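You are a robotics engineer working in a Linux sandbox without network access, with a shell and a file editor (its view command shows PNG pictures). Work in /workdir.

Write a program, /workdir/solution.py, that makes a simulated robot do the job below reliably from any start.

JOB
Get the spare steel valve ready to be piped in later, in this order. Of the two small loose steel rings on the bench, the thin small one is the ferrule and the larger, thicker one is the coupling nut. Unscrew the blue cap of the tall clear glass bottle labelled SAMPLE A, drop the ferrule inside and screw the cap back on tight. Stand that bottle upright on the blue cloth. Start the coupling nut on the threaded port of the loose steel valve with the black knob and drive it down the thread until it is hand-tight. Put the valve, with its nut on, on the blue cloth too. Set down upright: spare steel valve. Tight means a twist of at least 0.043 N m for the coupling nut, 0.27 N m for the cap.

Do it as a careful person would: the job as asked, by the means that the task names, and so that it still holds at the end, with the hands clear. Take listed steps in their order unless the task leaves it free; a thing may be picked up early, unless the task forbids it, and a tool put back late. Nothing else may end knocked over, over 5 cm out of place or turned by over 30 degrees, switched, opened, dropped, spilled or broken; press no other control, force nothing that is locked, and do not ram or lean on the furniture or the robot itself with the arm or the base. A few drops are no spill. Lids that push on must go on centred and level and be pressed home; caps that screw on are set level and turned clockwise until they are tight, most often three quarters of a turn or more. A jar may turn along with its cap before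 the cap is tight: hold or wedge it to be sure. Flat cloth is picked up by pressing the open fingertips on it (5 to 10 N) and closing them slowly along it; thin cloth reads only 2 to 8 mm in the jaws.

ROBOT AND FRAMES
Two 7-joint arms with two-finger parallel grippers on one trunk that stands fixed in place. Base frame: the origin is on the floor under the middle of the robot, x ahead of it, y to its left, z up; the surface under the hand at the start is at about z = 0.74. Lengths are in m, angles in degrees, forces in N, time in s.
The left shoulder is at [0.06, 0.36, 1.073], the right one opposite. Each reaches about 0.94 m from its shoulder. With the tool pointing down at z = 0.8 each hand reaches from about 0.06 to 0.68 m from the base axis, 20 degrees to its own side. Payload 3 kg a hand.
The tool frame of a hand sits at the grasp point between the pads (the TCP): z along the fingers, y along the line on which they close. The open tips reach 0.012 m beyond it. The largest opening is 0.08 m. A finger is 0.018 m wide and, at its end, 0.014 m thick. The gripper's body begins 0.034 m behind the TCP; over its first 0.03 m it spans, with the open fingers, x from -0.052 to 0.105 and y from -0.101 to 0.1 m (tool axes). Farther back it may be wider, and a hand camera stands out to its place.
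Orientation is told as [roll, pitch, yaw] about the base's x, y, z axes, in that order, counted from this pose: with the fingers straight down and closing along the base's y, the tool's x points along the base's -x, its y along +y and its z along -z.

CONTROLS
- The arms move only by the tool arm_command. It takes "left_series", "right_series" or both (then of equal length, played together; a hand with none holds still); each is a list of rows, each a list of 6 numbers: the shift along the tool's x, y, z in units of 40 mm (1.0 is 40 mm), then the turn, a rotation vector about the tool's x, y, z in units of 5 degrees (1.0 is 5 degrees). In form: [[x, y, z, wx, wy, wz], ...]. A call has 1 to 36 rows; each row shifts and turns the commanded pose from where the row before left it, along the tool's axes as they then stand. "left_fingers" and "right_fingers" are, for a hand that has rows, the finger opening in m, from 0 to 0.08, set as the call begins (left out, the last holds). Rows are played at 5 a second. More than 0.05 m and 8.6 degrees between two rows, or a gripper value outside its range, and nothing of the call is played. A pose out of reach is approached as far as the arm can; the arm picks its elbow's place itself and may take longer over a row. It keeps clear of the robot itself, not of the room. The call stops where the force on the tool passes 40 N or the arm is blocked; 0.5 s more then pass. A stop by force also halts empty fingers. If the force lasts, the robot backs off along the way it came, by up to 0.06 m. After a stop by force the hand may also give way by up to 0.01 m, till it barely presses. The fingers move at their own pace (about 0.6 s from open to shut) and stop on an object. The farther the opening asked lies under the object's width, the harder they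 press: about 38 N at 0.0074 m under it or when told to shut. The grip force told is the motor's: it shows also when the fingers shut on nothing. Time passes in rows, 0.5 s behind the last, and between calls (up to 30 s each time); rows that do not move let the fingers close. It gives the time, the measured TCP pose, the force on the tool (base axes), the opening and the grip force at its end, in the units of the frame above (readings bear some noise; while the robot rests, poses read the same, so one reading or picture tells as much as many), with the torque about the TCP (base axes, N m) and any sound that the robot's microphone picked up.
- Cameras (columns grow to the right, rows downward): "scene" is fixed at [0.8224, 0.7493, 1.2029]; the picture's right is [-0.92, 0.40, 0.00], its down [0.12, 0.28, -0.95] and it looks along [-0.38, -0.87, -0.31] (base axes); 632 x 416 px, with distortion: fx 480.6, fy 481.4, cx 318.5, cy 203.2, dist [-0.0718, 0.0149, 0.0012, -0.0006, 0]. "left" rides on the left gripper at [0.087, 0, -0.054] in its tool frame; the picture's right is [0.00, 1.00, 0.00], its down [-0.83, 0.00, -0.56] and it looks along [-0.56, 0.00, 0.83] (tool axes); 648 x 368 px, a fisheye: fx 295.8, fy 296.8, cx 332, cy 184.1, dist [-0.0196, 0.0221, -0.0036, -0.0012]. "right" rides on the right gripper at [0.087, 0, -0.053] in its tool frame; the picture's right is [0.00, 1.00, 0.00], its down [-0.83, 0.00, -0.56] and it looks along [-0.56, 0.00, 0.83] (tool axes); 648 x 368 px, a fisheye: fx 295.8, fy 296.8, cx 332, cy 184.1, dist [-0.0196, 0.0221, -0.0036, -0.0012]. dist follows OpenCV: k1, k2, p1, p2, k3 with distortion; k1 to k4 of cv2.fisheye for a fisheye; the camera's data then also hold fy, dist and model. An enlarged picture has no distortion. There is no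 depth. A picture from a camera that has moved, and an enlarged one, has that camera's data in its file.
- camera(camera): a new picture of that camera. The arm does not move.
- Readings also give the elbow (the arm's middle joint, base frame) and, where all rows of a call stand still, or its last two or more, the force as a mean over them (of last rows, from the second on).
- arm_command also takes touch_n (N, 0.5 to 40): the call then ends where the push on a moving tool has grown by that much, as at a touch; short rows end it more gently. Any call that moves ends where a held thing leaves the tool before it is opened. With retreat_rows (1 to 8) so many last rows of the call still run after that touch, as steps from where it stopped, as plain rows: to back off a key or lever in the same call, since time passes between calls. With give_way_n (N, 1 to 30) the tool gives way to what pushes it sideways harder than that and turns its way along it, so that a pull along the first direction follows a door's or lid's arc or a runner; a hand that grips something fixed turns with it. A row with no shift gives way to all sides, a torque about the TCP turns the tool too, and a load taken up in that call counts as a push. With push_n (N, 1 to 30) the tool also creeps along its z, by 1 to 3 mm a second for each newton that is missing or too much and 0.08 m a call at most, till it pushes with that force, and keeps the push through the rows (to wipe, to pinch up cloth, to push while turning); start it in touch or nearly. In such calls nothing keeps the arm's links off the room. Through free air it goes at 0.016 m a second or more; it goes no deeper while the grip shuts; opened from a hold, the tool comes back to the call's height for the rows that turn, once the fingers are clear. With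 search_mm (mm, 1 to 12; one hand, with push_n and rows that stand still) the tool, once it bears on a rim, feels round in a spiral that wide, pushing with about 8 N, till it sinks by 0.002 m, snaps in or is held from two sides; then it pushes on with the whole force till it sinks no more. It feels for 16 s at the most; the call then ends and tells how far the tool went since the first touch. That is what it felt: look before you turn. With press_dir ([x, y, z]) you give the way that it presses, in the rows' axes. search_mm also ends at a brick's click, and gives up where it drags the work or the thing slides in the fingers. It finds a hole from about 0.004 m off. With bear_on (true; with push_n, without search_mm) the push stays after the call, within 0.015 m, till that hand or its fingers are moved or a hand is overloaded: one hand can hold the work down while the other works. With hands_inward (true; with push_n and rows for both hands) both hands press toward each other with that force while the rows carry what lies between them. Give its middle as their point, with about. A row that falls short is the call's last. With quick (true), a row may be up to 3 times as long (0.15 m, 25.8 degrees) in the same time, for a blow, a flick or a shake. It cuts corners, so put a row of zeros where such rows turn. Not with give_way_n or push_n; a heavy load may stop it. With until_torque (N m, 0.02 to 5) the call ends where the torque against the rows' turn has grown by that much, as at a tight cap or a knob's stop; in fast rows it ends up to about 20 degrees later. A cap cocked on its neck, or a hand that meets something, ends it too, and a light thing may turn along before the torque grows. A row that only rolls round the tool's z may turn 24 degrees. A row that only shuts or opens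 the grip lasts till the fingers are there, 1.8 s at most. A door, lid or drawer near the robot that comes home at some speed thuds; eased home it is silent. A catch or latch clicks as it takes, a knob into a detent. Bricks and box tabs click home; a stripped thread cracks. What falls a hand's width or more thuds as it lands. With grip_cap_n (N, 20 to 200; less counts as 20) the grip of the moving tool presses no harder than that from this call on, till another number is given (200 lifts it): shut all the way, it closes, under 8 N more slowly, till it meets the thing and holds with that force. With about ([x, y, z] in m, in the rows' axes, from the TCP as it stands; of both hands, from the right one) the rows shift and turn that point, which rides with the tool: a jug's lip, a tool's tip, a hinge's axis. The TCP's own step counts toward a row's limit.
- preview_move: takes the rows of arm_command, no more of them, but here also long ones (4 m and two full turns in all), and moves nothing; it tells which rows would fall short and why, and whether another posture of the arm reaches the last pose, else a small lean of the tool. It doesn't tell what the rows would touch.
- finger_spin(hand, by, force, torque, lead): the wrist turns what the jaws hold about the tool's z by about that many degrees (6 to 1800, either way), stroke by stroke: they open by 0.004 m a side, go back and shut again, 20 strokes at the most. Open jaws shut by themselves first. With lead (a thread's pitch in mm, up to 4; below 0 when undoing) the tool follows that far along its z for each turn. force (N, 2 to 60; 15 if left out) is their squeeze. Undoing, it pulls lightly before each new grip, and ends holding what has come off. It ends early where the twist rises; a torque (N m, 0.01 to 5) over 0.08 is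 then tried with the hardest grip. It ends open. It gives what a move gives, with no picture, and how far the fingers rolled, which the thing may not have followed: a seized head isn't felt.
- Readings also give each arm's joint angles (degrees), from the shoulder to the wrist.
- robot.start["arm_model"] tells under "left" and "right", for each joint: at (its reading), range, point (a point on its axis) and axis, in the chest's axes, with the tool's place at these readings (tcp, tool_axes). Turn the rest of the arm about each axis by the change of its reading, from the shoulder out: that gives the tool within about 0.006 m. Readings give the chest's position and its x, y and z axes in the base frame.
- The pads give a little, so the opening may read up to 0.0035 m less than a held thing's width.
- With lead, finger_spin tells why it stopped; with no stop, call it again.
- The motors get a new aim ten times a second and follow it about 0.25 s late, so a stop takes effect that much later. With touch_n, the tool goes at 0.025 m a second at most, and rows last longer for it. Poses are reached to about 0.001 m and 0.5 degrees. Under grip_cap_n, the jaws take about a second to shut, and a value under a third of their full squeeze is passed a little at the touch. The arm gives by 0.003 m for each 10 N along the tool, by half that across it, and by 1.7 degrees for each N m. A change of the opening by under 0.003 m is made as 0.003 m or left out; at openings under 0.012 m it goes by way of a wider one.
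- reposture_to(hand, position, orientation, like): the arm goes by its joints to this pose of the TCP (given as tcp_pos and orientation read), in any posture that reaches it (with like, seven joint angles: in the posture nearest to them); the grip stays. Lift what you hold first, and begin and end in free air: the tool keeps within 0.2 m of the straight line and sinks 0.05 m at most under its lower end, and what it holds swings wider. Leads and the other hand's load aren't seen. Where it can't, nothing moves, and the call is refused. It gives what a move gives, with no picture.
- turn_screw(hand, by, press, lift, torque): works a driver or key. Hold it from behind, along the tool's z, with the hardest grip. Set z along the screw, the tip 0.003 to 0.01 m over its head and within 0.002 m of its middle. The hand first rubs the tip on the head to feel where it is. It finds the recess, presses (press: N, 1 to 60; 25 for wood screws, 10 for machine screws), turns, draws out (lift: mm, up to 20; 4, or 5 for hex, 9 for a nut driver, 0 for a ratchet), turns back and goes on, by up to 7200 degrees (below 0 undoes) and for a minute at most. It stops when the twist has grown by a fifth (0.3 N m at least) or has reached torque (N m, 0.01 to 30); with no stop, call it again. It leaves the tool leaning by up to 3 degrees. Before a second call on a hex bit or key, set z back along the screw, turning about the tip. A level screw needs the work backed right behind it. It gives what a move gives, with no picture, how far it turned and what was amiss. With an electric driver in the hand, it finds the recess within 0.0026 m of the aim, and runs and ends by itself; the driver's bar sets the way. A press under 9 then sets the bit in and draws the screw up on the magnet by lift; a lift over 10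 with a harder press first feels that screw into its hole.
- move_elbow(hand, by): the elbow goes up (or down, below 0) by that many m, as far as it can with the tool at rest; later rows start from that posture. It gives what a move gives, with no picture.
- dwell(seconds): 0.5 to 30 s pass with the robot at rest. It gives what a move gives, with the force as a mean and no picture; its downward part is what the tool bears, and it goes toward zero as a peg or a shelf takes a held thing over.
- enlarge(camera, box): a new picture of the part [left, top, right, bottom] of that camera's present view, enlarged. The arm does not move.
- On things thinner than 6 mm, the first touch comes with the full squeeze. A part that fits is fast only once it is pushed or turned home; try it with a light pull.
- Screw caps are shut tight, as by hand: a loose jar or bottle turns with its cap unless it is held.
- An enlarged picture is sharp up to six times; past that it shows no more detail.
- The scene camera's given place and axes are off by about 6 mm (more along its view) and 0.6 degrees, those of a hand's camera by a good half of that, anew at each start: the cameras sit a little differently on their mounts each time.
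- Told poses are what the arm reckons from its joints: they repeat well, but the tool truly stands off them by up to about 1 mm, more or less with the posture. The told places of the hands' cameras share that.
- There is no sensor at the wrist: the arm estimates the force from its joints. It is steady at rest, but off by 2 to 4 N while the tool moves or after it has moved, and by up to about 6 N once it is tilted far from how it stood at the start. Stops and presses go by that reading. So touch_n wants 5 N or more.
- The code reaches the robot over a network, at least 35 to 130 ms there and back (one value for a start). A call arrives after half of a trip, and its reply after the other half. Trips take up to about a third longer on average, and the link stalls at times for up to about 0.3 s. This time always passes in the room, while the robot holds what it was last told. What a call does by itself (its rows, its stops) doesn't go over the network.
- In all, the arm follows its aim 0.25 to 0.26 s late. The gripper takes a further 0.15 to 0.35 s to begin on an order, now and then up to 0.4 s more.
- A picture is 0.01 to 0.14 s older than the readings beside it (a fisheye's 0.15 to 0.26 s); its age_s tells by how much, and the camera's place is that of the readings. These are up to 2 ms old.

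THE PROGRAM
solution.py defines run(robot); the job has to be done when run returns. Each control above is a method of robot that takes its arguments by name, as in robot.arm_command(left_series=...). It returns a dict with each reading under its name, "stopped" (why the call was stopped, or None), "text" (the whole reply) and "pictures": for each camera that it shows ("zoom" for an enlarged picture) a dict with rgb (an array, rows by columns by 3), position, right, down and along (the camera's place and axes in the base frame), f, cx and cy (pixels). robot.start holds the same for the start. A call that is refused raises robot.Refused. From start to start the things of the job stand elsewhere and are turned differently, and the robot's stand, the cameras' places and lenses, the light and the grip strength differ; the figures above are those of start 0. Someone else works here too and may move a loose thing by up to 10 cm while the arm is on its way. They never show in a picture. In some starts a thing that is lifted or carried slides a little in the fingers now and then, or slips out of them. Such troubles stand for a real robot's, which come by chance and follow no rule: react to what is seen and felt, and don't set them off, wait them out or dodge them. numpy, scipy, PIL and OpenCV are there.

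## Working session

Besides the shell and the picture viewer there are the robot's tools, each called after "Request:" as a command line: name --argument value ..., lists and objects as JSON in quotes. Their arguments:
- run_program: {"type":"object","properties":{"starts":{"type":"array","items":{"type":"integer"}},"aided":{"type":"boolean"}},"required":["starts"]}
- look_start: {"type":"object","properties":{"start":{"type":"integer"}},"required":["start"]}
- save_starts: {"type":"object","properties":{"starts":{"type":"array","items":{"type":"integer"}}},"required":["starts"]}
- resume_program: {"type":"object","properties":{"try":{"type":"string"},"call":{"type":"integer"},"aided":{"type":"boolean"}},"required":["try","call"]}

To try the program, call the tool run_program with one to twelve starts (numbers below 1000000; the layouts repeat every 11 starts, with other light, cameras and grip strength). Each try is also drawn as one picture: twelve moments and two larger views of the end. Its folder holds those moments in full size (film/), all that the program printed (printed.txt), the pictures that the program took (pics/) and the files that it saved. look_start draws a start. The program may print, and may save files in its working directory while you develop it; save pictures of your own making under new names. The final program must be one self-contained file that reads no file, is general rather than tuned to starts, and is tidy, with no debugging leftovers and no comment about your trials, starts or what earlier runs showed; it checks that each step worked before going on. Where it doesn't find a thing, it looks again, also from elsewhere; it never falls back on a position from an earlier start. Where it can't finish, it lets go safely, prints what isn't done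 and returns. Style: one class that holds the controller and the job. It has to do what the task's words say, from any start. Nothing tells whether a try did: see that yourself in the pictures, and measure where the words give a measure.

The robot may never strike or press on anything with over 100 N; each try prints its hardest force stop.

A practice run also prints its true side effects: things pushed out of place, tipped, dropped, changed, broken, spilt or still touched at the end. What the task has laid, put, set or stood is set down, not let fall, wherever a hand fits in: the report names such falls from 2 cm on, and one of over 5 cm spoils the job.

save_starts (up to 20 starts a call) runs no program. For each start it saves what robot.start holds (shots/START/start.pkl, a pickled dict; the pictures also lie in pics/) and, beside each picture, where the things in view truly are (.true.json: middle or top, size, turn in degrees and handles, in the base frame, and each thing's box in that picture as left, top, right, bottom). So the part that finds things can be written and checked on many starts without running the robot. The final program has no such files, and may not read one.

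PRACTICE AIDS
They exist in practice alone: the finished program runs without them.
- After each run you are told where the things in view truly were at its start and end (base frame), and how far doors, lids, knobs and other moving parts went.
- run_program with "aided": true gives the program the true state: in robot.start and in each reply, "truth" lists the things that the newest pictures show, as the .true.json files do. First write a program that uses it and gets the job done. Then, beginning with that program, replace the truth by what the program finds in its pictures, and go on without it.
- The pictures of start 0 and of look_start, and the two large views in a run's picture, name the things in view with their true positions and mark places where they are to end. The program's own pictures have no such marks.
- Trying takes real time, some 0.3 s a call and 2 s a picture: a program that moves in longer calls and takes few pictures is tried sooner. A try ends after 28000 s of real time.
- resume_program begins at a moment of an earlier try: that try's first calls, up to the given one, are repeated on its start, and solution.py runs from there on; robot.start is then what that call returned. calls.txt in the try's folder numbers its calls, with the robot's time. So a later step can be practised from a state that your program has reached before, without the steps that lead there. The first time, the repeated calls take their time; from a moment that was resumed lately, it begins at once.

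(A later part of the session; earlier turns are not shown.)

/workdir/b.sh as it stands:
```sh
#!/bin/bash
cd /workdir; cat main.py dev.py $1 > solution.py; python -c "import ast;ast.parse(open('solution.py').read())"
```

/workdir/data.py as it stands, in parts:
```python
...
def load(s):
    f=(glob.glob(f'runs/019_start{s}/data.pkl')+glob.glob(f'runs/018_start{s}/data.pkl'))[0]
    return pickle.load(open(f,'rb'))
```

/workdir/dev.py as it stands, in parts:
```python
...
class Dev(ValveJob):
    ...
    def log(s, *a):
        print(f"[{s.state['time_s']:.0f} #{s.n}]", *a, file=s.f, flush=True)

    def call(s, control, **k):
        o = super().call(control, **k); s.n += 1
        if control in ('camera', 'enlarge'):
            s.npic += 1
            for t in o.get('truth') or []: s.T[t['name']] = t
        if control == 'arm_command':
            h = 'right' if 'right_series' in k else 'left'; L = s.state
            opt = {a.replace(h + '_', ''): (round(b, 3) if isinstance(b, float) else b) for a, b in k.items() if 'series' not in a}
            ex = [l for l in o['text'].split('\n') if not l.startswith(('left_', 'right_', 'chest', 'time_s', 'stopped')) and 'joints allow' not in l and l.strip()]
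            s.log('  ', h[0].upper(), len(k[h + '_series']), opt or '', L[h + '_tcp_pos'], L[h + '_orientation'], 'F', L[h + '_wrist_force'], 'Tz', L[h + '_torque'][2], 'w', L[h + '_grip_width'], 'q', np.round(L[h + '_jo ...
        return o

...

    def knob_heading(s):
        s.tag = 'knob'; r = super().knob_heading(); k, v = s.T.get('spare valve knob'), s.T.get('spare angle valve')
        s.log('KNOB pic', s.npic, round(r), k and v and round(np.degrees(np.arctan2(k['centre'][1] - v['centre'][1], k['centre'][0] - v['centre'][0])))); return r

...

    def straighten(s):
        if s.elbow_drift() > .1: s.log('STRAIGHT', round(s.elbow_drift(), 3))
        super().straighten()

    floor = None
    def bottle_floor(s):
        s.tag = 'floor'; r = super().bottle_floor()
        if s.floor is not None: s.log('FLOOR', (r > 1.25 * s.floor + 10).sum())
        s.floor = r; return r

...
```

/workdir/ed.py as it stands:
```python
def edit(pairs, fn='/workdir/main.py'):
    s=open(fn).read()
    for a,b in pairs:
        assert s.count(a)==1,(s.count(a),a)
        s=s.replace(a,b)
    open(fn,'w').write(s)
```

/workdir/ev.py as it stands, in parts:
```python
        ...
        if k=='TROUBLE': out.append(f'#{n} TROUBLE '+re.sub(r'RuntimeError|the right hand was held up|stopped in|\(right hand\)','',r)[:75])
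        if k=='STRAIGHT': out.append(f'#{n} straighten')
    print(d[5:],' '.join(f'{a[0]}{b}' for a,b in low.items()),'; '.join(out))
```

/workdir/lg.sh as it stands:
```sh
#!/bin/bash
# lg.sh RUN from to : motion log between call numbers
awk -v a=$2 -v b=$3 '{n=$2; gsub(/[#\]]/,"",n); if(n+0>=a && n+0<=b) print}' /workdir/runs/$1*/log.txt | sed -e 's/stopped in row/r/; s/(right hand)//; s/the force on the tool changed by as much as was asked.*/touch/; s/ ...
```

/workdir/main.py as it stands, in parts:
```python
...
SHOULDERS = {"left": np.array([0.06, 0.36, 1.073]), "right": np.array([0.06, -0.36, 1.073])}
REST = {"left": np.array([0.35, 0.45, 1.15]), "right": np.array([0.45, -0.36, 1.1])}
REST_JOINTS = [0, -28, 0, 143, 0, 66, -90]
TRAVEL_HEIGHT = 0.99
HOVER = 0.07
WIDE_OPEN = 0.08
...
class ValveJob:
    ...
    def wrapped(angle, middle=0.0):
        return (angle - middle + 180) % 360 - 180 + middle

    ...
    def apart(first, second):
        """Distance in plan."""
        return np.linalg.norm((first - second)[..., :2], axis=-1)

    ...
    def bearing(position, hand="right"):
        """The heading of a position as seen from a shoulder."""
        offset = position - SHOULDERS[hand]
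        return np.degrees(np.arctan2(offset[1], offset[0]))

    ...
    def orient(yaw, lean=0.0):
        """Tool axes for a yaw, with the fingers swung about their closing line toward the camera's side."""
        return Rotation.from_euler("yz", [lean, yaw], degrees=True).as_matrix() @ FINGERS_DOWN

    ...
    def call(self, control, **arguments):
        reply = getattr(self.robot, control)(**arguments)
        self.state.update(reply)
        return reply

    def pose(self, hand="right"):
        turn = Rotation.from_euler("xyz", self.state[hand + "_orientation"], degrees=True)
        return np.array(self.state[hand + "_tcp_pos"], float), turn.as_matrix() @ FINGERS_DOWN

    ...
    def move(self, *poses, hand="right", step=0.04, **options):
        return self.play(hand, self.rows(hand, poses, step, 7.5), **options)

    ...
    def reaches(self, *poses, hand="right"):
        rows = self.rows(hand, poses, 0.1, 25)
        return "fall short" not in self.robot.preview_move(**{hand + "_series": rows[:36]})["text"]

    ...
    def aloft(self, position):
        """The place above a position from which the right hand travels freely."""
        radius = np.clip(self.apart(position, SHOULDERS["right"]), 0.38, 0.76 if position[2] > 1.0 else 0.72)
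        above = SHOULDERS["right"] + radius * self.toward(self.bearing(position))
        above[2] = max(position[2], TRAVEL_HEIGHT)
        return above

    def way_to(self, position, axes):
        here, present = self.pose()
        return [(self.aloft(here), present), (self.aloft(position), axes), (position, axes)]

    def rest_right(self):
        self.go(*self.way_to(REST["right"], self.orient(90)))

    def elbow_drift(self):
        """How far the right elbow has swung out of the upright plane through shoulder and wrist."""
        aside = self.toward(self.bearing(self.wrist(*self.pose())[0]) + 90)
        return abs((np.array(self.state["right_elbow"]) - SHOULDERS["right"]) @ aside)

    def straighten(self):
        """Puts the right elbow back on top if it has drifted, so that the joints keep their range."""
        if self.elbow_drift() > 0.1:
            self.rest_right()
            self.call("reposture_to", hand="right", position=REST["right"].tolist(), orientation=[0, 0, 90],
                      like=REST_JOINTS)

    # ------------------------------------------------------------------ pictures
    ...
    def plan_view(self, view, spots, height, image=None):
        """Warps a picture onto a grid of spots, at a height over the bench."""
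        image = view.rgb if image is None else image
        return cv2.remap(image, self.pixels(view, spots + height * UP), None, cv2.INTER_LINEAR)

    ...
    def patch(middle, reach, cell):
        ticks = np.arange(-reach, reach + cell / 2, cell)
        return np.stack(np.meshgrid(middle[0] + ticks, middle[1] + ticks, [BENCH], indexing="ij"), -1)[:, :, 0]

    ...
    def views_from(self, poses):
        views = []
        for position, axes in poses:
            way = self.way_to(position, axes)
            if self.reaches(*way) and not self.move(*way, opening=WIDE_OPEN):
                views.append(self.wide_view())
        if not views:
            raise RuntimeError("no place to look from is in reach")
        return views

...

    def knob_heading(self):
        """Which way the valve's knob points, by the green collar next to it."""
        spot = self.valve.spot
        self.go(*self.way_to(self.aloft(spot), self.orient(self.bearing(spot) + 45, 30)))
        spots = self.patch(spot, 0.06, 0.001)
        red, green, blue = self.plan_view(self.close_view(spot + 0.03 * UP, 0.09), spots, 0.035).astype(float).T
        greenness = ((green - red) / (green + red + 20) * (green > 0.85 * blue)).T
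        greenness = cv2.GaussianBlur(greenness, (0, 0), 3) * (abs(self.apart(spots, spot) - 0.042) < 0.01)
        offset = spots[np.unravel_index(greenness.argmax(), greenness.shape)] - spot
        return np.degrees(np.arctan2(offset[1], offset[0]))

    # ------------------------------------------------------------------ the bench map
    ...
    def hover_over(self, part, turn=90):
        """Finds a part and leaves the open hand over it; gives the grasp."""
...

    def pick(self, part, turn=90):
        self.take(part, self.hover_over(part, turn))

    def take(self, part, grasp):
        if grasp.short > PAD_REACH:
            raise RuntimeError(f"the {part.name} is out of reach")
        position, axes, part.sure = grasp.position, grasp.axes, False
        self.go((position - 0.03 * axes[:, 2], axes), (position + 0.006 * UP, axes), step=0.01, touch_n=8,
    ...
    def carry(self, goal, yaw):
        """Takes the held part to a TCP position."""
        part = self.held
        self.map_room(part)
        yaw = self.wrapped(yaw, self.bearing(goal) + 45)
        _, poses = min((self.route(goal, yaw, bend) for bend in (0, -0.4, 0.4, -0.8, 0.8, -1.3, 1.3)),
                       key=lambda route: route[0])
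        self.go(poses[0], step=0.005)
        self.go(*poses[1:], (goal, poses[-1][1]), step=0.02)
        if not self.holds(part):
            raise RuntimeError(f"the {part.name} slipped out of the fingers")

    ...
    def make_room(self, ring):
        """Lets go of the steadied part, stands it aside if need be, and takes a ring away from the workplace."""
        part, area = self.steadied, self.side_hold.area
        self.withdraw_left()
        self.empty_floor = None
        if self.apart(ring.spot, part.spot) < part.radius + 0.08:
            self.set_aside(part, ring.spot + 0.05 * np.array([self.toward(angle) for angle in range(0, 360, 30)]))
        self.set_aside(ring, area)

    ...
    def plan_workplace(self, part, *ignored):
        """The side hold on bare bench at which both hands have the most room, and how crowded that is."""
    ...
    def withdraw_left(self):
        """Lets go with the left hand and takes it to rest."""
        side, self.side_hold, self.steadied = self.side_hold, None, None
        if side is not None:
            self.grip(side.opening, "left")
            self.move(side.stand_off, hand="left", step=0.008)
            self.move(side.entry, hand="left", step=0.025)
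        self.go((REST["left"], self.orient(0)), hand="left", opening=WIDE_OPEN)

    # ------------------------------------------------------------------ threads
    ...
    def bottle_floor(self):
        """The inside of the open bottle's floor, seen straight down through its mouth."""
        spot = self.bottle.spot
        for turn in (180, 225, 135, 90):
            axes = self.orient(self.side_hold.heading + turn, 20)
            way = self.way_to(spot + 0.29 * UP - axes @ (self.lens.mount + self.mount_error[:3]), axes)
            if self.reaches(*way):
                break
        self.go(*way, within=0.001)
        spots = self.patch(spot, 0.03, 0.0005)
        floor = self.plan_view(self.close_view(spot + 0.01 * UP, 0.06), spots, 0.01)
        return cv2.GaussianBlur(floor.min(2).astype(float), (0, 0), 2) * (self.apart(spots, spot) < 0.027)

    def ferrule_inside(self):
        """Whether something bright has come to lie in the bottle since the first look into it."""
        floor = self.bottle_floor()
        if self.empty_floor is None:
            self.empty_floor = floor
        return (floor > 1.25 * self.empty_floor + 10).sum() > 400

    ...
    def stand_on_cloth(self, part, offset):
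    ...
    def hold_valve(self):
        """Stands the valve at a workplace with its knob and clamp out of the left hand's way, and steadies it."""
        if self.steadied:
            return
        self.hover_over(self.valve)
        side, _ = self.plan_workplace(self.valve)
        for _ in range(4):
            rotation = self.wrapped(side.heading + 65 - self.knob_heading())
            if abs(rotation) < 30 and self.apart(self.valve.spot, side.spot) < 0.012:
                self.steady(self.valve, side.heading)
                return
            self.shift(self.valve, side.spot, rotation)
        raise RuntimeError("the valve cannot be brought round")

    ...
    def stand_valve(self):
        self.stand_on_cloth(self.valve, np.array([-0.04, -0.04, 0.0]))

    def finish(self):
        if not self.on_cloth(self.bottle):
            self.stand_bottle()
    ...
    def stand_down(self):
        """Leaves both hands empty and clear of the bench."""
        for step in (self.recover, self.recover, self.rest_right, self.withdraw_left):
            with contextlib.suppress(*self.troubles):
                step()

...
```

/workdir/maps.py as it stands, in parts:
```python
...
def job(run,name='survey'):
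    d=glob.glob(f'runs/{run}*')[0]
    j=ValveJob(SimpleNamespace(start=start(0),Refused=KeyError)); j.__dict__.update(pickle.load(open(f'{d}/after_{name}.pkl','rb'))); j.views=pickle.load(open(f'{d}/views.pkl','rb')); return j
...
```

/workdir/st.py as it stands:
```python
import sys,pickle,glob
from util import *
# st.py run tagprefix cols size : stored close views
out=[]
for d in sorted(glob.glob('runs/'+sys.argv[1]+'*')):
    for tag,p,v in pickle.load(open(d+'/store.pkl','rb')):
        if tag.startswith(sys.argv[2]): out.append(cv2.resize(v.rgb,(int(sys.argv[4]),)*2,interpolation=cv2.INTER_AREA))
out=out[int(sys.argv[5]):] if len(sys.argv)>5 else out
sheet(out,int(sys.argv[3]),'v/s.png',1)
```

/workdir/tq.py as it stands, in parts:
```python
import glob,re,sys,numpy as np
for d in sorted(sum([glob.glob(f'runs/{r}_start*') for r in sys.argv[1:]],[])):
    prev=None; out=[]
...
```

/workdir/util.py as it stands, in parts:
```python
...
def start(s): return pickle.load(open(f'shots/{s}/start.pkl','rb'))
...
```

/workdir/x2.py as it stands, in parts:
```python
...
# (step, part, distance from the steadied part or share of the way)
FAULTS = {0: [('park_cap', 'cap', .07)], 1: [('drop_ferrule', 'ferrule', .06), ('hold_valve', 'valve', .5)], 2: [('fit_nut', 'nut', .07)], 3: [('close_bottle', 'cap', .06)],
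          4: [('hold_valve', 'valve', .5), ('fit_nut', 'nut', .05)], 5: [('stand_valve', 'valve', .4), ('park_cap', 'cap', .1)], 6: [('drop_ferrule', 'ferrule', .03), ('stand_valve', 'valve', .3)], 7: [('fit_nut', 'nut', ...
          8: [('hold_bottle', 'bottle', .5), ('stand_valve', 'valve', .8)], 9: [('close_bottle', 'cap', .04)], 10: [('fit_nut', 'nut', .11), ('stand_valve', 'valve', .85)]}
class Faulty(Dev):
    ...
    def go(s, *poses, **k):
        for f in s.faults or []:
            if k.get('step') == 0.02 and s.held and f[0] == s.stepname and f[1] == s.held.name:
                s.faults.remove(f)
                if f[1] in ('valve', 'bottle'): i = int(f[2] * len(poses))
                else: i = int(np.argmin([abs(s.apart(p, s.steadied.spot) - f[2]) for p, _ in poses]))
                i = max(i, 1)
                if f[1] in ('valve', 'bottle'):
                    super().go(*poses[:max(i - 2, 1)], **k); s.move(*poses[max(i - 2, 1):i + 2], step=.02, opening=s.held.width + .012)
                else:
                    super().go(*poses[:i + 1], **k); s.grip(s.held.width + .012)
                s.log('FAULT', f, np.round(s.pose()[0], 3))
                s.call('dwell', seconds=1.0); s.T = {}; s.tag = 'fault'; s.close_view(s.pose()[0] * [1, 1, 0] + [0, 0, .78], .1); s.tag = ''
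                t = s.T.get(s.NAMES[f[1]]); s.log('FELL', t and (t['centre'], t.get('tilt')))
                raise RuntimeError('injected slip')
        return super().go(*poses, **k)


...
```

```bash
cd /workdir && ./lg.sh 030_start8 151 160 150 | grep -v REACHED; grep -m2 "#15[4-9]\] .*R " runs/030_start8/log.txt | grep -o "q \[[^]]*\]"; grep "WORK" runs/030_start8/log.txt; echo; ./lg.sh 030_start4 138 156 170; echo;  grep -v "   [RL] " runs/030_start1/log.txt | awk -F'[#\\]]' '$2>=153 && $2<=433' | sed -e 's/, /,/g' | cut -c1-170 | awk '!/NOT REACHED/ || c++<3' | grep -v "GRASP.*None"
```

```text
[273 #151]    R 11 {'fingers': 0.08} [0.4553,-0.0397,0.944] [0.2,0.1,111.2] F [0.0,-0.6,2.3] Tz -0.01 w 0.0798 e0.00  
[274 #153] SIGHT bottle pic 29 [0.84] [ 0.4578 -0.0405] moved [ 1.  -0.5] true ([0.459,-0.041,0.808],0)
[278 #157]    R 13  [0.401,-0.0123,0.9427] [-0.7,19.5,154.7] F [0.0,0.2,-0.5] Tz 0.1 w 0.0798 e0.01  
[279 #158]    R 1  [0.3998,-0.0116,0.943] [0.1,20.2,156.0] F [0.8,0.4,0.5] Tz 0.0 w 0.0798 e0.01  
q [36, 0, 13, 142, -32, 37, -80]
q [36, 0, 13, 141, -33, 38, -81]
[85 #51] WORK bottle [ 0.46 -0.04] L0 [ 0.459 -0.04 ] heading -69 crowd 0.0
[143 #91] WORK bottle [ 0.46 -0.04] L0 [ 0.459 -0.04 ] heading -69 crowd 0.0
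[528 #379] WORK valve [ 0.42 -0.1 ] L0 [ 0.413 -0.113] heading -66 crowd 0.0

[244 #138]    R 11 {'fingers': 0.08} [0.4333,-0.2321,0.8285] [-0.1,0.1,109.3] F [-1.7,-0.9,0.9] Tz 0.11 w 0.0802 e0.01  
[245 #140] SIGHT cap pic 27 [0.78] [ 0.4302 -0.2293] moved [-1.6  2.4] true ([0.432,-0.232,0.753],0)
[248 #141]    R 8 {'touch_n': 8,'fingers': 0.075} [0.4302,-0.2291,0.7636] [0.0,0.1,108.8] F [-1.8,-3.1,0.9] Tz 0.22 w 0.0749 e0.02  
[250 #142]    R 2  [0.4299,-0.23,0.7584] [0.2,-0.1,109.1] F [-2.6,-0.1,0.9] Tz 0.26 w 0.0749 e0.02  
[252 #143]    R 3 {'fingers': 0.0} [0.4299,-0.2298,0.7584] [0.2,-0.1,109.1] F [-2.7,-0.2,1.0] Tz 0.26 w 0.0464 e0.02  
[253 #145] INHAND pick cap pic 28 (array([ 2.4,-0.3, 5.4]),'tilt',0) 0.0464
[255 #146]    R 6  [0.43,-0.2297,0.7845] [0.2,-0.1,109.1] F [-0.8,-3.4,-1.4] Tz -0.03 w 0.0464 e0.02  
[262 #147]    R 32  [0.436,-0.0992,0.9139] [-0.3,0.0,105.5] F [0.7,-1.2,0.1] Tz 0.12 w 0.0445 e0.00  
[263 #149] INHAND carry cap pic 29 (array([ 3. ,-0.1,20.9]),'tilt',1) 0.0445
[264 #150]    R 3 {'touch_n': 8} [0.4369,-0.099,0.9098] [-0.3,0.0,105.5] F [-1.6,-0.5,0.6] Tz 0.11 w 0.0445 e0.00 STOP r 3 : touch
[264 #150] TROUBLE close_bottle RuntimeError("the right hand was held up (r 3 : touch
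[267 #152]    R 4  [0.4368,-0.0993,0.9219] [-0.3,0.0,105.5] F [-2.0,-1.5,-2.8] Tz -0.09 w 0.0445 e0.00  
[267 #152] PLACE cap [ 0.444 -0.232] 108 1.2
[269 #153]    R 1  [0.4369,-0.0992,0.9219] [0.4,0.1,105.5] F [-2.0,-2.0,-2.8] Tz -0.04 w 0.0445 e0.00  
[276 #154]    R 32  [0.4444,-0.2312,0.7858] [-0.1,0.1,108.6] F [-1.5,-2.8,1.4] Tz 0.1 w 0.0448 e0.02  
[277 #156] INHAND carry cap pic 30 (array([ 1.9, 0. ,20.8]),'tilt',0) 0.0448

[278 #153] FELL ([0.464,-0.117,0.744],180)
[278 #153] TROUBLE drop_ferrule RuntimeError('injected slip')
[282 #156] STEP drop_ferrule 531
[285 #159] SIGHT bottle pic 29 [0.66] [ 0.4146 -0.1009] moved [ 0.2 -0.4] true ([0.416,-0.102,0.808],0)
[285 #160] NOT REACHED right [ 0.399 -0.041  0.947] 34 m and 0.0 degrees; no clear posture reaches the last pose from here; it does with the tool turned by [8.0,12.0,-4.0
[290 #165] FLOOR 1
[308 #177] CAND ferrule [[0.462,-0.115,0.74],[0.437,-0.043,0.74],[0.619,-0.081,0.74]] 0.6
[308 #178] GRASP ferrule (array([ 0.619,-0.081, 0.754]),'turn',0,'lean',8,'short',0.0,'crowd',0.0)
[318 #181] SIGHT ferrule pic 34 [0.18] None moved None true ([0.464,-0.117,0.744],180)
[329 #190] NOT REACHED right [0.42 0.06 1.07] uld fall short: row 4,5 (row 4: the arm would meet the other arm; short by 0.074 m and 5.0 degrees; no clear posture reaches
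[362 #219] CAND ferrule [[0.462,-0.116,0.74],[0.315,-0.51,0.74],[0.917,-0.281,0.74]] 6.8
[362 #220] NOT REACHED right [ 0.282 -0.491  0.756] 5 m and 0.0 degrees; no clear posture reaches the last pose from here; it does with the tool turned by [-1.0,13.0,-8.0
[382 #230] GRASP bottle (array([ 0.415,-0.101, 0.874]),'turn',90,'lean',0,'short',0.0,'crowd',0.0)
[387 #233] SIGHT bottle pic 44 [0.6] [ 0.4147 -0.1009] moved [0.1 0. ] true ([0.417,-0.102,0.808],0)
[394 #238] INHAND pick bottle pic 45 (array([ 2.5,-0.8,65.5]),'tilt',0) 0.0361
[394 #238] PLACE bottle [ 0.408 -0.316] 127 1.0
[403 #242] INHAND carry bottle pic 46 (array([ 2.1,-0.5,68.8]),'tilt',0) 0.0358
[410 #246] GRASP ferrule (array([ 0.455,-0.139, 0.754]),'turn',90,'lean',0,'short',0.0,'crowd',0.0)
[414 #249] SIGHT ferrule pic 47 [0.6,0.26] [ 0.4623 -0.1154] moved [ 7.5 23.5] true ([0.464,-0.117,0.744],180)
[414 #250] GRASP ferrule (array([ 0.462,-0.115, 0.754]),'turn',90,'lean',0,'short',0.0,'crowd',0.0)
[418 #253] SIGHT ferrule pic 48 [0.58,0.28] [ 0.4619 -0.1159] moved [-0.3 -0.5] true ([0.464,-0.117,0.744],180)
[427 #257] TROUBLE drop_ferrule RuntimeError('the jaws missed the ferrule')
[432 #260] STEP drop_ferrule 764
[432 #261] GRASP bottle (array([ 0.408,-0.316, 0.874]),'turn',90,'lean',0,'short',0.0,'crowd',0.0)
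[436 #264] SIGHT bottle pic 49 [0.45] [ 0.4089 -0.3159] moved [ 1.  -0.1] true ([0.41,-0.318,0.808],0)
[439 #266] WORK bottle [0.54 0.  ] L0 [0.589 0.048] heading -61 crowd 0.0
[439 #267] GRASP bottle (array([ 0.409,-0.316, 0.874]),'turn',45,'lean',0,'short',0.0,'crowd',0.0)
[443 #270] SIGHT bottle pic 50 [0.27] None moved None true ([0.41,-0.318,0.808],0)
[459 #282] CAND bottle [[0.408,-0.316,0.74],[0.439,-0.274,0.74]] 0.5
[459 #283] GRASP bottle (array([ 0.408,-0.316, 0.874]),'turn',-30,'lean',0,'short',0.0,'crowd',0.0)
[469 #286] SIGHT bottle pic 54 [0.31] [ 0.4117 -0.3179] moved [ 3.8 -2. ] true ([0.41,-0.318,0.808],0)
[476 #291] INHAND pick bottle pic 55 None 0.0358
[486 #295] INHAND carry bottle pic 56 None 0.0358
[499 #301] SIGHT bottle pic 57 [0.62] [0.5372 0.0011] moved [-3.1  2.2] true None
[516 #306] SIGHT bottle pic 58 [0.39] [0.5368 0.0006] moved [-0.4 -0.6] true None
[524 #311] SIGHT bottle pic 59 [0.65] [5.361e-01 5.000e-04] moved [-0.8 -0.1] true None
[526 #314] SIGHT bottle pic 60 [0.69] [5.361e-01 4.000e-04] moved [ 0.  -0.1] true None
[531 #320] FLOOR 10
[531 #321] GRASP ferrule (array([ 0.462,-0.116, 0.754]),'turn',45,'lean',0,'short',0.0,'crowd',0.0)
[538 #324] SIGHT ferrule pic 62 [0.04] None moved None true ([0.464,-0.117,0.744],180)
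[554 #336] CAND ferrule [[0.454,-0.055,0.74],[0.6,0.064,0.74],[0.507,0.039,0.74]] 0.6
[554 #337] GRASP ferrule (array([ 0.454,-0.055, 0.754]),'turn',195,'lean',47,'short',0.0,'crowd',0.46)
[562 #340] SIGHT ferrule pic 66 [0.68,0.17] [ 0.4535 -0.0593] moved [-0.4 -4.4] true ([0.464,-0.117,0.744],180)
[562 #341] GRASP ferrule (array([ 0.454,-0.059, 0.754]),'turn',195,'lean',47,'short',0.0,'crowd',0.41)
[567 #344] SIGHT ferrule pic 67 [0.67,0.21] [ 0.4536 -0.0593] moved [0.1 0. ] true ([0.464,-0.117,0.744],180)
[575 #350] INHAND pick ferrule pic 68 (array([-6.6,-0.6,10.2]),'tilt',180) 0.023
[575 #350] PLACE ferrule [ 0.384 -0.1  ] 189 0.7
[584 #354] INHAND carry ferrule pic 69 (array([-7. ,-0.5, 9.8]),'tilt',180) 0.023
[590 #358] STRAIGHT 0.301
[618 #393] CAND ferrule [[0.385,-0.1,0.74],[0.576,0.037,0.74]] 0.3
[618 #433] TROUBLE drop_ferrule RuntimeError('no place to look from is in reach')
```

```bash
cd /workdir && ./lg.sh 030_start1 254 257 130; echo; grep "NOT REACHED" runs/030_start1/log.txt | awk -F'[#\\]]' '$2>=393 && $2<=433' | sed -n '1p;8p;14p' | cut -c1-230; grep "#39[0-3]\] .* R " runs/030_start1/log.txt | cut -c1-170; echo; ./lg.sh 030_start6 218 232 250 | grep -v "GRASP\|CAND\|NOT REA" | tail -8; python st.py 030_start[8035] floor 6 210
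```

```text
[422 #254]    R 8 {'touch_n': 8,'fingers': 0.052} [0.4621,-0.1156,0.7593] [0.0,0.1,121.3] F [-0.9,-2.9,1.4] Tz 0.28 w 0.0518 e0.02
[424 #255]    R 8 {'touch_n': 5} [0.4618,-0.1153,0.7521] [0.0,0.0,121.3] F [-1.1,-0.8,1.0] Tz 0.29 w 0.0518 e0.02 STOP r 6 : touch
[425 #256]    R 1  [0.4619,-0.1153,0.7536] [0.0,0.1,121.3] F [-1.0,-1.6,1.1] Tz 0.29 w 0.0518 e0.02  
[427 #257]    R 3 {'fingers': 0.0} [0.4618,-0.1153,0.7536] [0.0,0.1,121.3] F [-0.9,-1.6,1.1] Tz 0.3 w 0.0 e0.02  
[427 #257] TROUBLE drop_ferrule RuntimeError('the jaws missed the ferrule')
[484 #254] GRASP valve (array([ 0.378,-0.389, 0.838]),'turn',30,'lean',8,'short',0.0,'crowd',0.0)
[489 #255]    R 22 {'fingers': 0.08} [0.3873,-0.3861,0.9064] [-0.1,7.9,25.1] F [-0.9,0.1,1.5] Tz 0.11 w 0.0801 e0.01  
[490 #257] SIGHT valve pic 43 [0.43] [ 0.3762 -0.3906] moved [-1.8 -1.6] true ([0.378,-0.392,0.79],0)

[618 #394] NOT REACHED right [ 0.385 -0.1    0.756]  10, 11, 12 (row 5: joint 5, 6 at its end (1 is at the shoulder); short by 0.002 m and 21.0 degrees; another posture of the arm reaches the last pose)
[618 #408] NOT REACHED right [ 0.385 -0.1    0.756]  13, 14, 15 (row 6: joint 5, 6 at its end (1 is at the shoulder); short by 0.002 m and 18.0 degrees; another posture of the arm reaches the last pose)
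[618 #420] NOT REACHED right [ 0.5  -0.1   1.04] , 6, 7, 8, 9 (row 3: joint 5, 6 at its end (1 is at the shoulder); short by 0.007 m and 7.0 degrees; another posture of the arm reaches the last pose)
[617 #391]    R 14 {'fingers': 0.08} [0.3856, -0.0999, 0.99] [0.2, 30.5, -141.2] F [0.0, -1.5, 0.7] Tz 0.19 w 0.0801 q [157, 15, -132, 142, -134, -23, -51] e0.05  

[370 #226] SIGHT ferrule pic 45 [0.16] None moved None true ([0.503,-0.273,0.752],90)
[372 #227]    L 3 {'fingers': 0.08} [0.4795,-0.2352,0.7972] [-2.3,88.0,98.7] F [2.5,-2.1,-1.1] Tz -0.43 w 0.0801 e0.05  
[374 #228]    L 9  [0.4664,-0.1704,0.7965] [-2.6,87.9,98.4] F [3.1,-2.9,-2.3] Tz -0.33 w 0.0801 e0.05  
[376 #229]    L 9  [0.4624,-0.1483,0.9547] [1.5,81.7,102.6] F [2.8,-2.1,-0.9] Tz -0.46 w 0.0801 e0.05  left hand out of reach,approached as far as the arm can: row 8 (row 8: the arm would meet the other arm; short by 0.023 m and 1.0 degrees)
[382 #230]    L 25 {'fingers': 0.08} [0.4075,0.1415,1.0482] [-34.7,26.1,43.8] F [4.1,-0.8,-4.4] Tz -0.26 w 0.0801 e0.05  left hand out of reach,approached as far as the arm can: row 13 (row 13: joint 5,6 at its end (1 is at the shoulder); short by 0.
[383 #231]    L 13 {'fingers': 0.08} [0.4067,0.144,1.0481] [-35.0,25.5,43.6] F [2.6,-1.7,-2.9] Tz -0.17 w 0.0801 e0.05  left hand out of reach,approached as far as the arm can: row 1 (row 1: joint 5,6 at its end (1 is at the shoulder); short by 0.023
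[384 #232]    L 13 {'fingers': 0.08} [0.4057,0.146,1.0481] [-34.7,25.0,43.8] F [1.9,-1.7,-3.6] Tz -0.15 w 0.0801 e0.05  left hand out of reach,approached as far as the arm can: row 1 (row 1: joint 5,6 at its end (1 is at the shoulder); short by 0.023
[384 #232] TROUBLE drop_ferrule RuntimeError('the left hand fell short')
```

View /workdir/v/s.png

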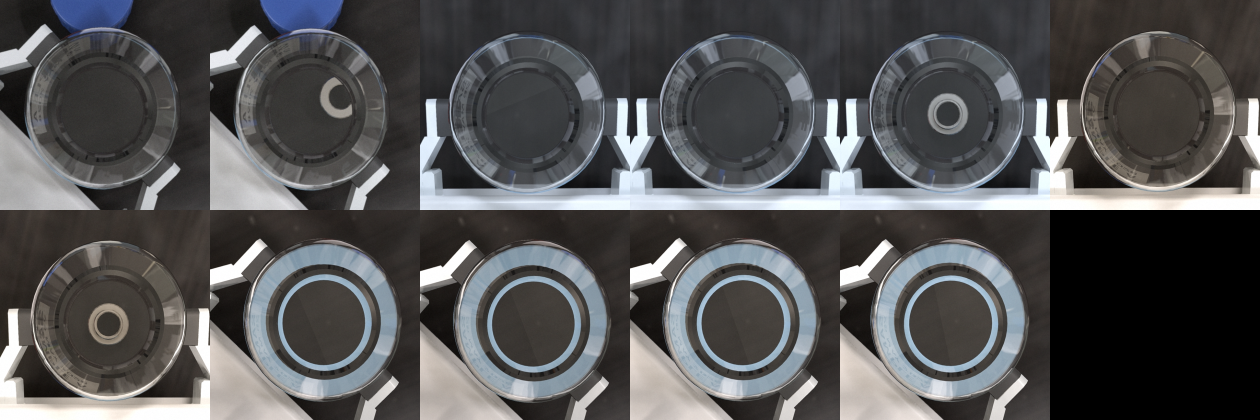

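```bash
cd /workdir && cat maps.py | head -20; cat > fl.py <<'E'
import glob,pickle,re,sys
import numpy as np, cv2
from scipy import ndimage
from maps import job
for d in sorted(glob.glob('runs/028_start*')+glob.glob('runs/030_start*')+glob.glob('runs/026_start*')):
    j=job(d[5:],'survey'); F=[]
    for tag,p,v in pickle.load(open(d+'/store.pkl','rb')):
        if tag=='floor':
            spot=np.array([p[0],p[1],.74]); spots=j.patch(spot,.034,.0005)
            f=cv2.GaussianBlur(j.plan_view(v,spots,.01).min(2).astype(float),(0,0),2); F.append((f,j.apart(spots,spot)))
    b=ndimage.maximum_filter(F[0][0],11)
    print(d[5:],[tuple(int(((f>1.25*b+10)&(r<R)).sum()) for R in (.027,.033)) for f,r in F[1:]],end=' ; ')
E
python fl.py; echo; python - <<'E'
import glob,re,numpy as np
for h in 'RL':
    Q=[]
    for f in glob.glob('/workdir/runs/028_start*/log.txt'):
        for l in open(f):
            m=re.search(r'q (\[[^]]*\])',l)
            if m and f'   {h} ' in l: Q.append(eval(m.group(1)))
    Q=np.array(Q); print(h,len(Q)); print(np.percentile(Q,[0,1,5,50,95,99,100],axis=0).round().astype(int))
import pickle
s=pickle.load(open('/workdir/shots/0/start.pkl','rb'))
print([j['range'] for j in s['arm_model']['right']['joints']] if 'joints' in s['arm_model']['right'] else str(s['arm_model']['right'])[:300])
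E
```

```text
import sys,pickle,glob
from main import *
from util import sheet,start
def job(run,name='survey'):
    d=glob.glob(f'runs/{run}*')[0]
    j=ValveJob(SimpleNamespace(start=start(0),Refused=KeyError)); j.__dict__.update(pickle.load(open(f'{d}/after_{name}.pkl','rb'))); j.views=pickle.load(open(f'{d}/views.pkl','rb')); return j
def flip(a): return np.ascontiguousarray(a[::-1,::-1])
def turbo(a,hi): return flip(cv2.applyColorMap(np.clip(a/hi*255,0,255).astype(np.uint8),cv2.COLORMAP_TURBO)[...,::-1])
if __name__=='__main__':
    ims=[]
    for r in sys.argv[1:]:
        j=job(r); top,seen=j.top_view(j.views); top=top.astype(np.uint8); top[abs(j.cloth)<.005]=(255,0,0)
        ims+=[flip(top),turbo(j.relief,.21),turbo(j.bare,.12)]
    sheet(ims,3,'v/s.png',1.3)
026_start22 [(1410, 1412)] ; 026_start23 [(1264, 1264)] ; 026_start24 [(1565, 1565)] ; 026_start25 [(1293, 1293)] ; 026_start26 [(1223, 1223)] ; 026_start27 [(1438, 1438)] ; 026_start28 [(1448, 1448)] ; 026_start29 [(1313, 1313)] ; 026_start30 [(1065, 1065)] ; 026_start31 [(0, 0), (1530, 1530)] ; 026_start32 [(1329, 1329)] ; 028_start30 [(1025, 1025)] ; 028_start31 [(1386, 1386)] ; 028_start33 [(1270, 1270)] ; 028_start34 [(1232, 1232)] ; 028_start35 [(1225, 1225)] ; 028_start36 [(1141, 1141)] ; 028_start37 [(1420, 1420)] ; 028_start38 [(1324, 1324)] ; 028_start39 [(1212, 1212)] ; 028_start40 [(1174, 1174)] ; 030_start0 [(937, 937)] ; 030_start1 [(0, 0), (0, 0)] ; 030_start10 [(1397, 1397)] ; 030_start2 [(1414, 1414)] ; 030_start3 [(0, 0), (1446, 1446)] ; 030_start4 [(1336, 1336)] ; 030_start5 [(1383, 1383)] ; 030_start6 [(0, 4), (27, 29), (72, 95), (37, 47)] ; 030_start7 [(1159, 1159)] ; 030_start8 [(0, 0), (0, 0), (0, 0)] ; 030_start9 [(1425, 1425)] ; 
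R 2239
[[-119  -61 -101   42  -82    4 -195]
 [ -50  -30  -24   51  -57    8 -173]
 [ -14  -14  -14   71  -36   16 -144]
 [  13    5    8  145   -3   29  -82]
 [  36   60   30  166    3   67    1]
 [  44   74   74  166   11   91   74]
 [ 145   79  130  171   34  102   96]]
L 180
[[  -6  -77 -127   58  -25   18  -30]
 [  -6  -77 -122   58  -22   37  -30]
 [   5  -54  -28   91  -19   43   -8]
 [  46   38  -10  133  139   80    9]
 [  70   58    9  154  155   90   30]
 [ 154   74   17  156  160   94   39]
 [ 154   75   23  158  162   94   41]]
{'at': [3.83, -27.52, -1.92, 135.13, -0.89, 72.33, 2.4], 'range': [[-164.0, 164.0], [-99.0, 99.0], [-164.0, 164.0], [6.0, 174.0], [-164.0, 164.0], [-33.0, 179.0], [-209.0, 119.0]], 'point': [[0.06, -0.36, 0.0], [0.06, -0.36, 0.0], [-0.0857, -0.3698, 0.2802], [-0.0125, -0.3676, 0.3183], [0.3781, -0.3
```

```bash
cd /workdir && cat > kn.py <<'E'
import glob,pickle,re,sys
import numpy as np, cv2
from maps import job
for d in sorted(sum([glob.glob(f'runs/{r}_start*') for r in sys.argv[1:]],[])):
    j=job(d[5:],'survey'); out=[]
    for tag,p,v in pickle.load(open(d+'/store.pkl','rb')):
        if tag=='knob':
            spot=np.array([p[0],p[1],.74]); spots=j.patch(spot,.06,.001)
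            red,green,blue=j.plan_view(v,spots,.035).astype(float).T
            g=((green-red)/(green+red+20)*(green>.85*blue)).T
            g=cv2.GaussianBlur(g,(0,0),3)*(j.apart(spots,spot)<.055)
            o=spots[np.unravel_index(g.argmax(),g.shape)]-spot
            out.append(f'{np.hypot(*o[:2])*1e3:.0f}({g.max():.2f})')
    print(d[5:],*out,end='; ')
E
python kn.py 028 030; grep -h "SIGHT valve\|INHAND.*valve" runs/030_start{5,8,10}/log.txt | awk '/tilt|true/' | grep -v "0)$" | grep -v "'tilt', 0)" | sed 's/, /,/g' | cut -c1-140 | tail -12
```

```text
028_start30 44(0.23) 40(0.23); 028_start31 40(0.20) 41(0.21) 42(0.20); 028_start33 43(0.22) 42(0.21); 028_start34 42(0.24) 39(0.25); 028_start35 43(0.19) 42(0.23) 41(0.21); 028_start36 43(0.21) 43(0.23) 41(0.25); 028_start37 42(0.20) 42(0.21) 34(0.22); 028_start38 43(0.23) 43(0.24) 41(0.23); 028_start39 41(0.22) 43(0.25); 028_start40 42(0.24) 42(0.24); 030_start0 43(0.25) 40(0.24); 030_start1; 030_start10 43(0.22) 41(0.25) 41(0.24); 030_start2 42(0.20) 41(0.26) 40(0.25); 030_start3 42(0.25) 42(0.20) 43(0.28); 030_start4 44(0.21); 030_start5 43(0.21) 42(0.22) 41(0.21); 030_start6; 030_start7 41(0.21) 40(0.22); 030_start8 43(0.22) 40(0.23); 030_start9; [747 #425] SIGHT valve pic 69 [0.65] [ 0.3891 -0.1742] moved [0.6 0.3] true ([0.379,-0.168,0.792],13)
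[754 #430] INHAND pick valve pic 70 (array([ 3.6, 9.2,50. ]),'tilt',12) 0.0338
[552 #395] INHAND carry valve pic 55 (array([ 2.2,-2.9,48.5]),'tilt',1) 0.0254
[764 #504] SIGHT valve pic 67 [0.58] None moved None true ([0.395,0.05,0.793],13)
[791 #520] SIGHT valve pic 71 [0.41] [0.4078 0.056 ] moved [-0.7  2.6] true ([0.395,0.05,0.793],13)
[798 #525] INHAND pick valve pic 72 (array([10.4, 8.9,48.5]),'tilt',12) 0.0343
[804 #529] INHAND carry valve pic 73 (array([11. , 8.1,49.2]),'tilt',12) 0.0343
[815 #536] SIGHT valve pic 74 [0.69] [0.3716 0.0994] moved [-0.4 -4.4] true ([0.359,0.099,0.793],12)
[828 #443] SIGHT valve pic 69 [0.39] None moved None true ([0.434,0.016,0.793],14)
[854 #459] SIGHT valve pic 73 [0.54] [0.4453 0.0088] moved [ 1.8 -1.5] true ([0.434,0.016,0.793],14)
[861 #464] INHAND pick valve pic 74 (array([ 0.1,10.1,49.2]),'tilt',12) 0.0333
[866 #468] INHAND carry valve pic 75 (array([ 0.2, 2.5,53.3]),'tilt',1) 0.0315
```

```bash
cd /workdir && cat > e1.py <<'E'
from ed import edit
edit([
('''REST = {"left": np.array([0.35, 0.45, 1.15]), "right": np.array([0.45, -0.36, 1.1])}
REST_JOINTS = [0, -28, 0, 143, 0, 66, -90]
''','''# Where each arm rests: the TCP, its yaw, and joint angles that leave room both ways.
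REST = {"left": (np.array([0.35, 0.45, 1.15]), 0, [10, -50, 0, 148, 0, 80, 10]),
        "right": (np.array([0.45, -0.36, 1.1]), 90, [0, -28, 0, 143, 0, 66, -90])}
'''),
('''    def rest_right(self):
        self.go(*self.way_to(REST["right"], self.orient(90)))
''','''    def rest(self, hand):
        """Takes a hand to its place of rest, and unwinds the arm there if its joints have drifted."""
        position, yaw, joints = REST[hand]
        way = self.way_to(position, self.orient(yaw)) if hand == "right" else [(position, self.orient(yaw))]
        stopped = self.move(*way, hand=hand)
        if stopped:
            raise RuntimeError(f"the {hand} hand was held up ({stopped})")
        if np.abs(np.subtract(self.state[hand + "_joint angles"], joints)).max() > 25:
            self.call("reposture_to", hand=hand, position=position.tolist(), orientation=[0, 0, yaw], like=joints)
'''),
('''        """Puts the right elbow back on top if it has drifted, so that the joints keep their range."""
        if self.elbow_drift() > 0.1:
            self.rest_right()
            self.call("reposture_to", hand="right", position=REST["right"].tolist(), orientation=[0, 0, 90],
                      like=REST_JOINTS)
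''','''        """Takes the right arm by way of its rest if it has wound itself up or is hemmed in by the left one."""
        position, axes = self.pose()
        upper_roll, lower_roll = np.abs(self.state["right_joint angles"])[[2, 4]]
        if (self.elbow_drift() > 0.1 or max(upper_roll, lower_roll) > 95
                or (self.steadied and not self.reaches((self.aloft(position), axes)))):
            self.rest("right")
'''),
('''        for position, axes in poses:
            way = self.way_to(position, axes)
''','''        for position, axes in poses:
            self.straighten()
            way = self.way_to(position, axes)
'''),
('''    def knob_heading(self):
        """Which way the valve's knob points, by the green collar next to it."""
        spot = self.valve.spot
''','''    def valve_stance(self):
        """Which way the valve's knob points, and whether the valve stands upright.

        Both are told by the knob's green collar, which comes nearer to the port where the valve leans on its knob.
        """
        self.hover_over(self.valve)
        spot = self.valve.spot
'''),
('''(abs(self.apart(spots, spot) - 0.042) < 0.01)
        offset = spots[np.unravel_index(greenness.argmax(), greenness.shape)] - spot
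        return np.degrees(np.arctan2(offset[1], offset[0]))
''','''(self.apart(spots, spot) < 0.055)
        offset = spots[np.unravel_index(greenness.argmax(), greenness.shape)] - spot
        return np.degrees(np.arctan2(offset[1], offset[0])), np.linalg.norm(offset) > 0.034
'''),
('''    def pick(self, part, turn=90):
        self.take(part, self.hover_over(part, turn))
''','''    def pick(self, part, turn=90):
        """Takes a part. On the valve the jaws close along the line of the knob, so that they hold it plumb."""
        if part is self.valve:
            along_knob = self.valve_stance()[0] - 90 - self.bearing(part.spot)
            turn = self.wrapped(2 * along_knob, 2 * np.clip(turn, 0, 90)) / 2
        self.take(part, self.hover_over(part, turn))
'''),
('''        self.go(*poses[1:], (goal, poses[-1][1]), step=0.02)
''','''        self.go(*poses[1:], (goal, poses[-1][1]), step=0.01 if part.height > 0.05 else 0.02)
'''),
('''        part, area = self.steadied, self.side_hold.area
        self.withdraw_left()
''','''        part, area = self.steadied, self.side_hold.area
        self.rest("right")
        self.withdraw_left()
'''),
('''        self.rest_right()
        for _, crowding''','''        self.rest("right")
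        for _, crowding'''),
('''        self.go((REST["left"], self.orient(0)), hand="left", opening=WIDE_OPEN)
''','''        self.rest("left")
'''),
('''        for turn in (180, 225, 135, 90):''','''        for turn in (90, 45, 135, 180):'''),
('''        spots = self.patch(spot, 0.03, 0.0005)''','''        spots = self.patch(spot, 0.034, 0.0005)'''),
('''(self.apart(spots, spot) < 0.027)''','''(self.apart(spots, spot) < 0.033)'''),
('''            self.empty_floor = floor
''','''            self.empty_floor = ndimage.maximum_filter(floor, 11)
'''),
('''        self.hover_over(self.valve)
        side, _ = self.plan_workplace(self.valve)
        for _ in range(4):
            rotation = self.wrapped(side.heading + 65 - self.knob_heading())
            if abs(rotation) < 30 and''','''        self.hover_over(self.valve)
        side, _ = self.plan_workplace(self.valve)
        for _ in range(4):
            knob, upright = self.valve_stance()
            rotation = self.wrapped(side.heading + 65 - knob)
            if upright and abs(rotation) < 30 and'''),
('''        self.stand_on_cloth(self.valve, np.array([-0.04, -0.04, 0.0]))
''','''        self.stand_on_cloth(self.valve, np.array([-0.04, -0.04, 0.0]))
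        if not self.valve_stance()[1]:
            raise RuntimeError("the valve does not stand upright")
'''),
('''        for step in (self.recover, self.recover, self.rest_right, self.withdraw_left):''',
 '''        for step in (self.recover, self.recover, lambda: self.rest("right"), self.withdraw_left):'''),
],'main.py')
edit([
('''    def knob_heading(s):
        s.tag = 'knob'; r = super().knob_heading(); k, v''','''    def valve_stance(s):
        r = super().valve_stance(); s.store[-1] = ('knob', *s.store[-1][1:]); k, v'''),
('''s.npic, round(r), k and v''','''s.npic, round(r[0]), r[1], v and v.get('tilt'), k and v'''),
('''    def straighten(s):
        if s.elbow_drift() > .1: s.log('STRAIGHT', round(s.elbow_drift(), 3))
        super().straighten()
''','''    def rest(s, hand):
        if sys._getframe(1).f_code.co_name == 'straighten': s.log('STRAIGHT', round(s.elbow_drift(), 3), s.state['right_joint angles'])
        super().rest(hand)
'''),
('''        if control == 'arm_command':''','''        if control == 'reposture_to': s.log('REPOSTURE', k['hand'], s.state[k['hand'] + '_joint angles'])
        if control == 'arm_command':'''),
('''        if s.floor is not None: s.log('FLOOR', (r > 1.25 * s.floor + 10).sum())
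        s.floor = r; return r''','''        if s.empty_floor is not None: s.log('FLOOR', (r > 1.25 * s.empty_floor + 10).sum())
        return r'''),
],'dev.py')
edit([("k.get('step') == 0.02 and s.held","sys._getframe(1).f_code.co_name == 'carry' and k.get('step') > 0.006 and s.held"),
("s.move(*poses[max(i - 2, 1):i + 2], step=.02, opening=s.held.width + .012)","s.move(*poses[max(i - 2, 1):i + 2], step=k['step'], opening=s.held.width + .012)")],'x2.py')
E
python e1.py && grep -n "rest_right\|REST" main.py && awk 'length>120' main.py; sed -i "s/if k=='STRAIGHT': out.append(f'#{n} straighten')/if k in('STRAIGHT','REPOSTURE'): out.append(f'#{n} {k[:5].lower()}'+(r[0] if k[0]=='R' else ''))\n        if k=='TURNED' or k=='FLOOR': out.append(r.strip())\n        if k=='KNOB' and 'False' in r: out.append(f'#{n} leaning '+r)/" ev.py
```

```text
22:REST = {"left": (np.array([0.35, 0.45, 1.15]), 0, [10, -50, 0, 148, 0, 80, 10]),
268:        position, yaw, joints = REST[hand]
```

```bash
cd /workdir && cat > e1.py <<'E'
from ed import edit
edit([
('''0, [10, -50, 0, 148, 0, 80, 10]),''','''0, [-5, -50, -8, 148, -6, 80, -10]),'''),
('''joints)).max() > 25:
            self.call("reposture_to", hand=hand, position=position.tolist(), orientation=[0, 0, yaw], like=joints)
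''','''joints)).max() > 30:
            with contextlib.suppress(self.robot.Refused):
                self.call("reposture_to", hand=hand, position=position.tolist(), orientation=[0, 0, yaw], like=joints)
'''),
],'main.py')
edit([("('fit_nut', 'nut', .05)","('fit_nut', 'nut', .09)"),("('drop_ferrule', 'ferrule', .03)","('drop_ferrule', 'ferrule', .07)"),("2: [('fit_nut', 'nut', .07)]","2: [('fit_nut', 'nut', .1), ('hold_valve', 'valve', .3)]")],'x2.py')
E
python e1.py && ./b.sh x2.py && awk 'length>120' main.py
```

```text
(no output)
```

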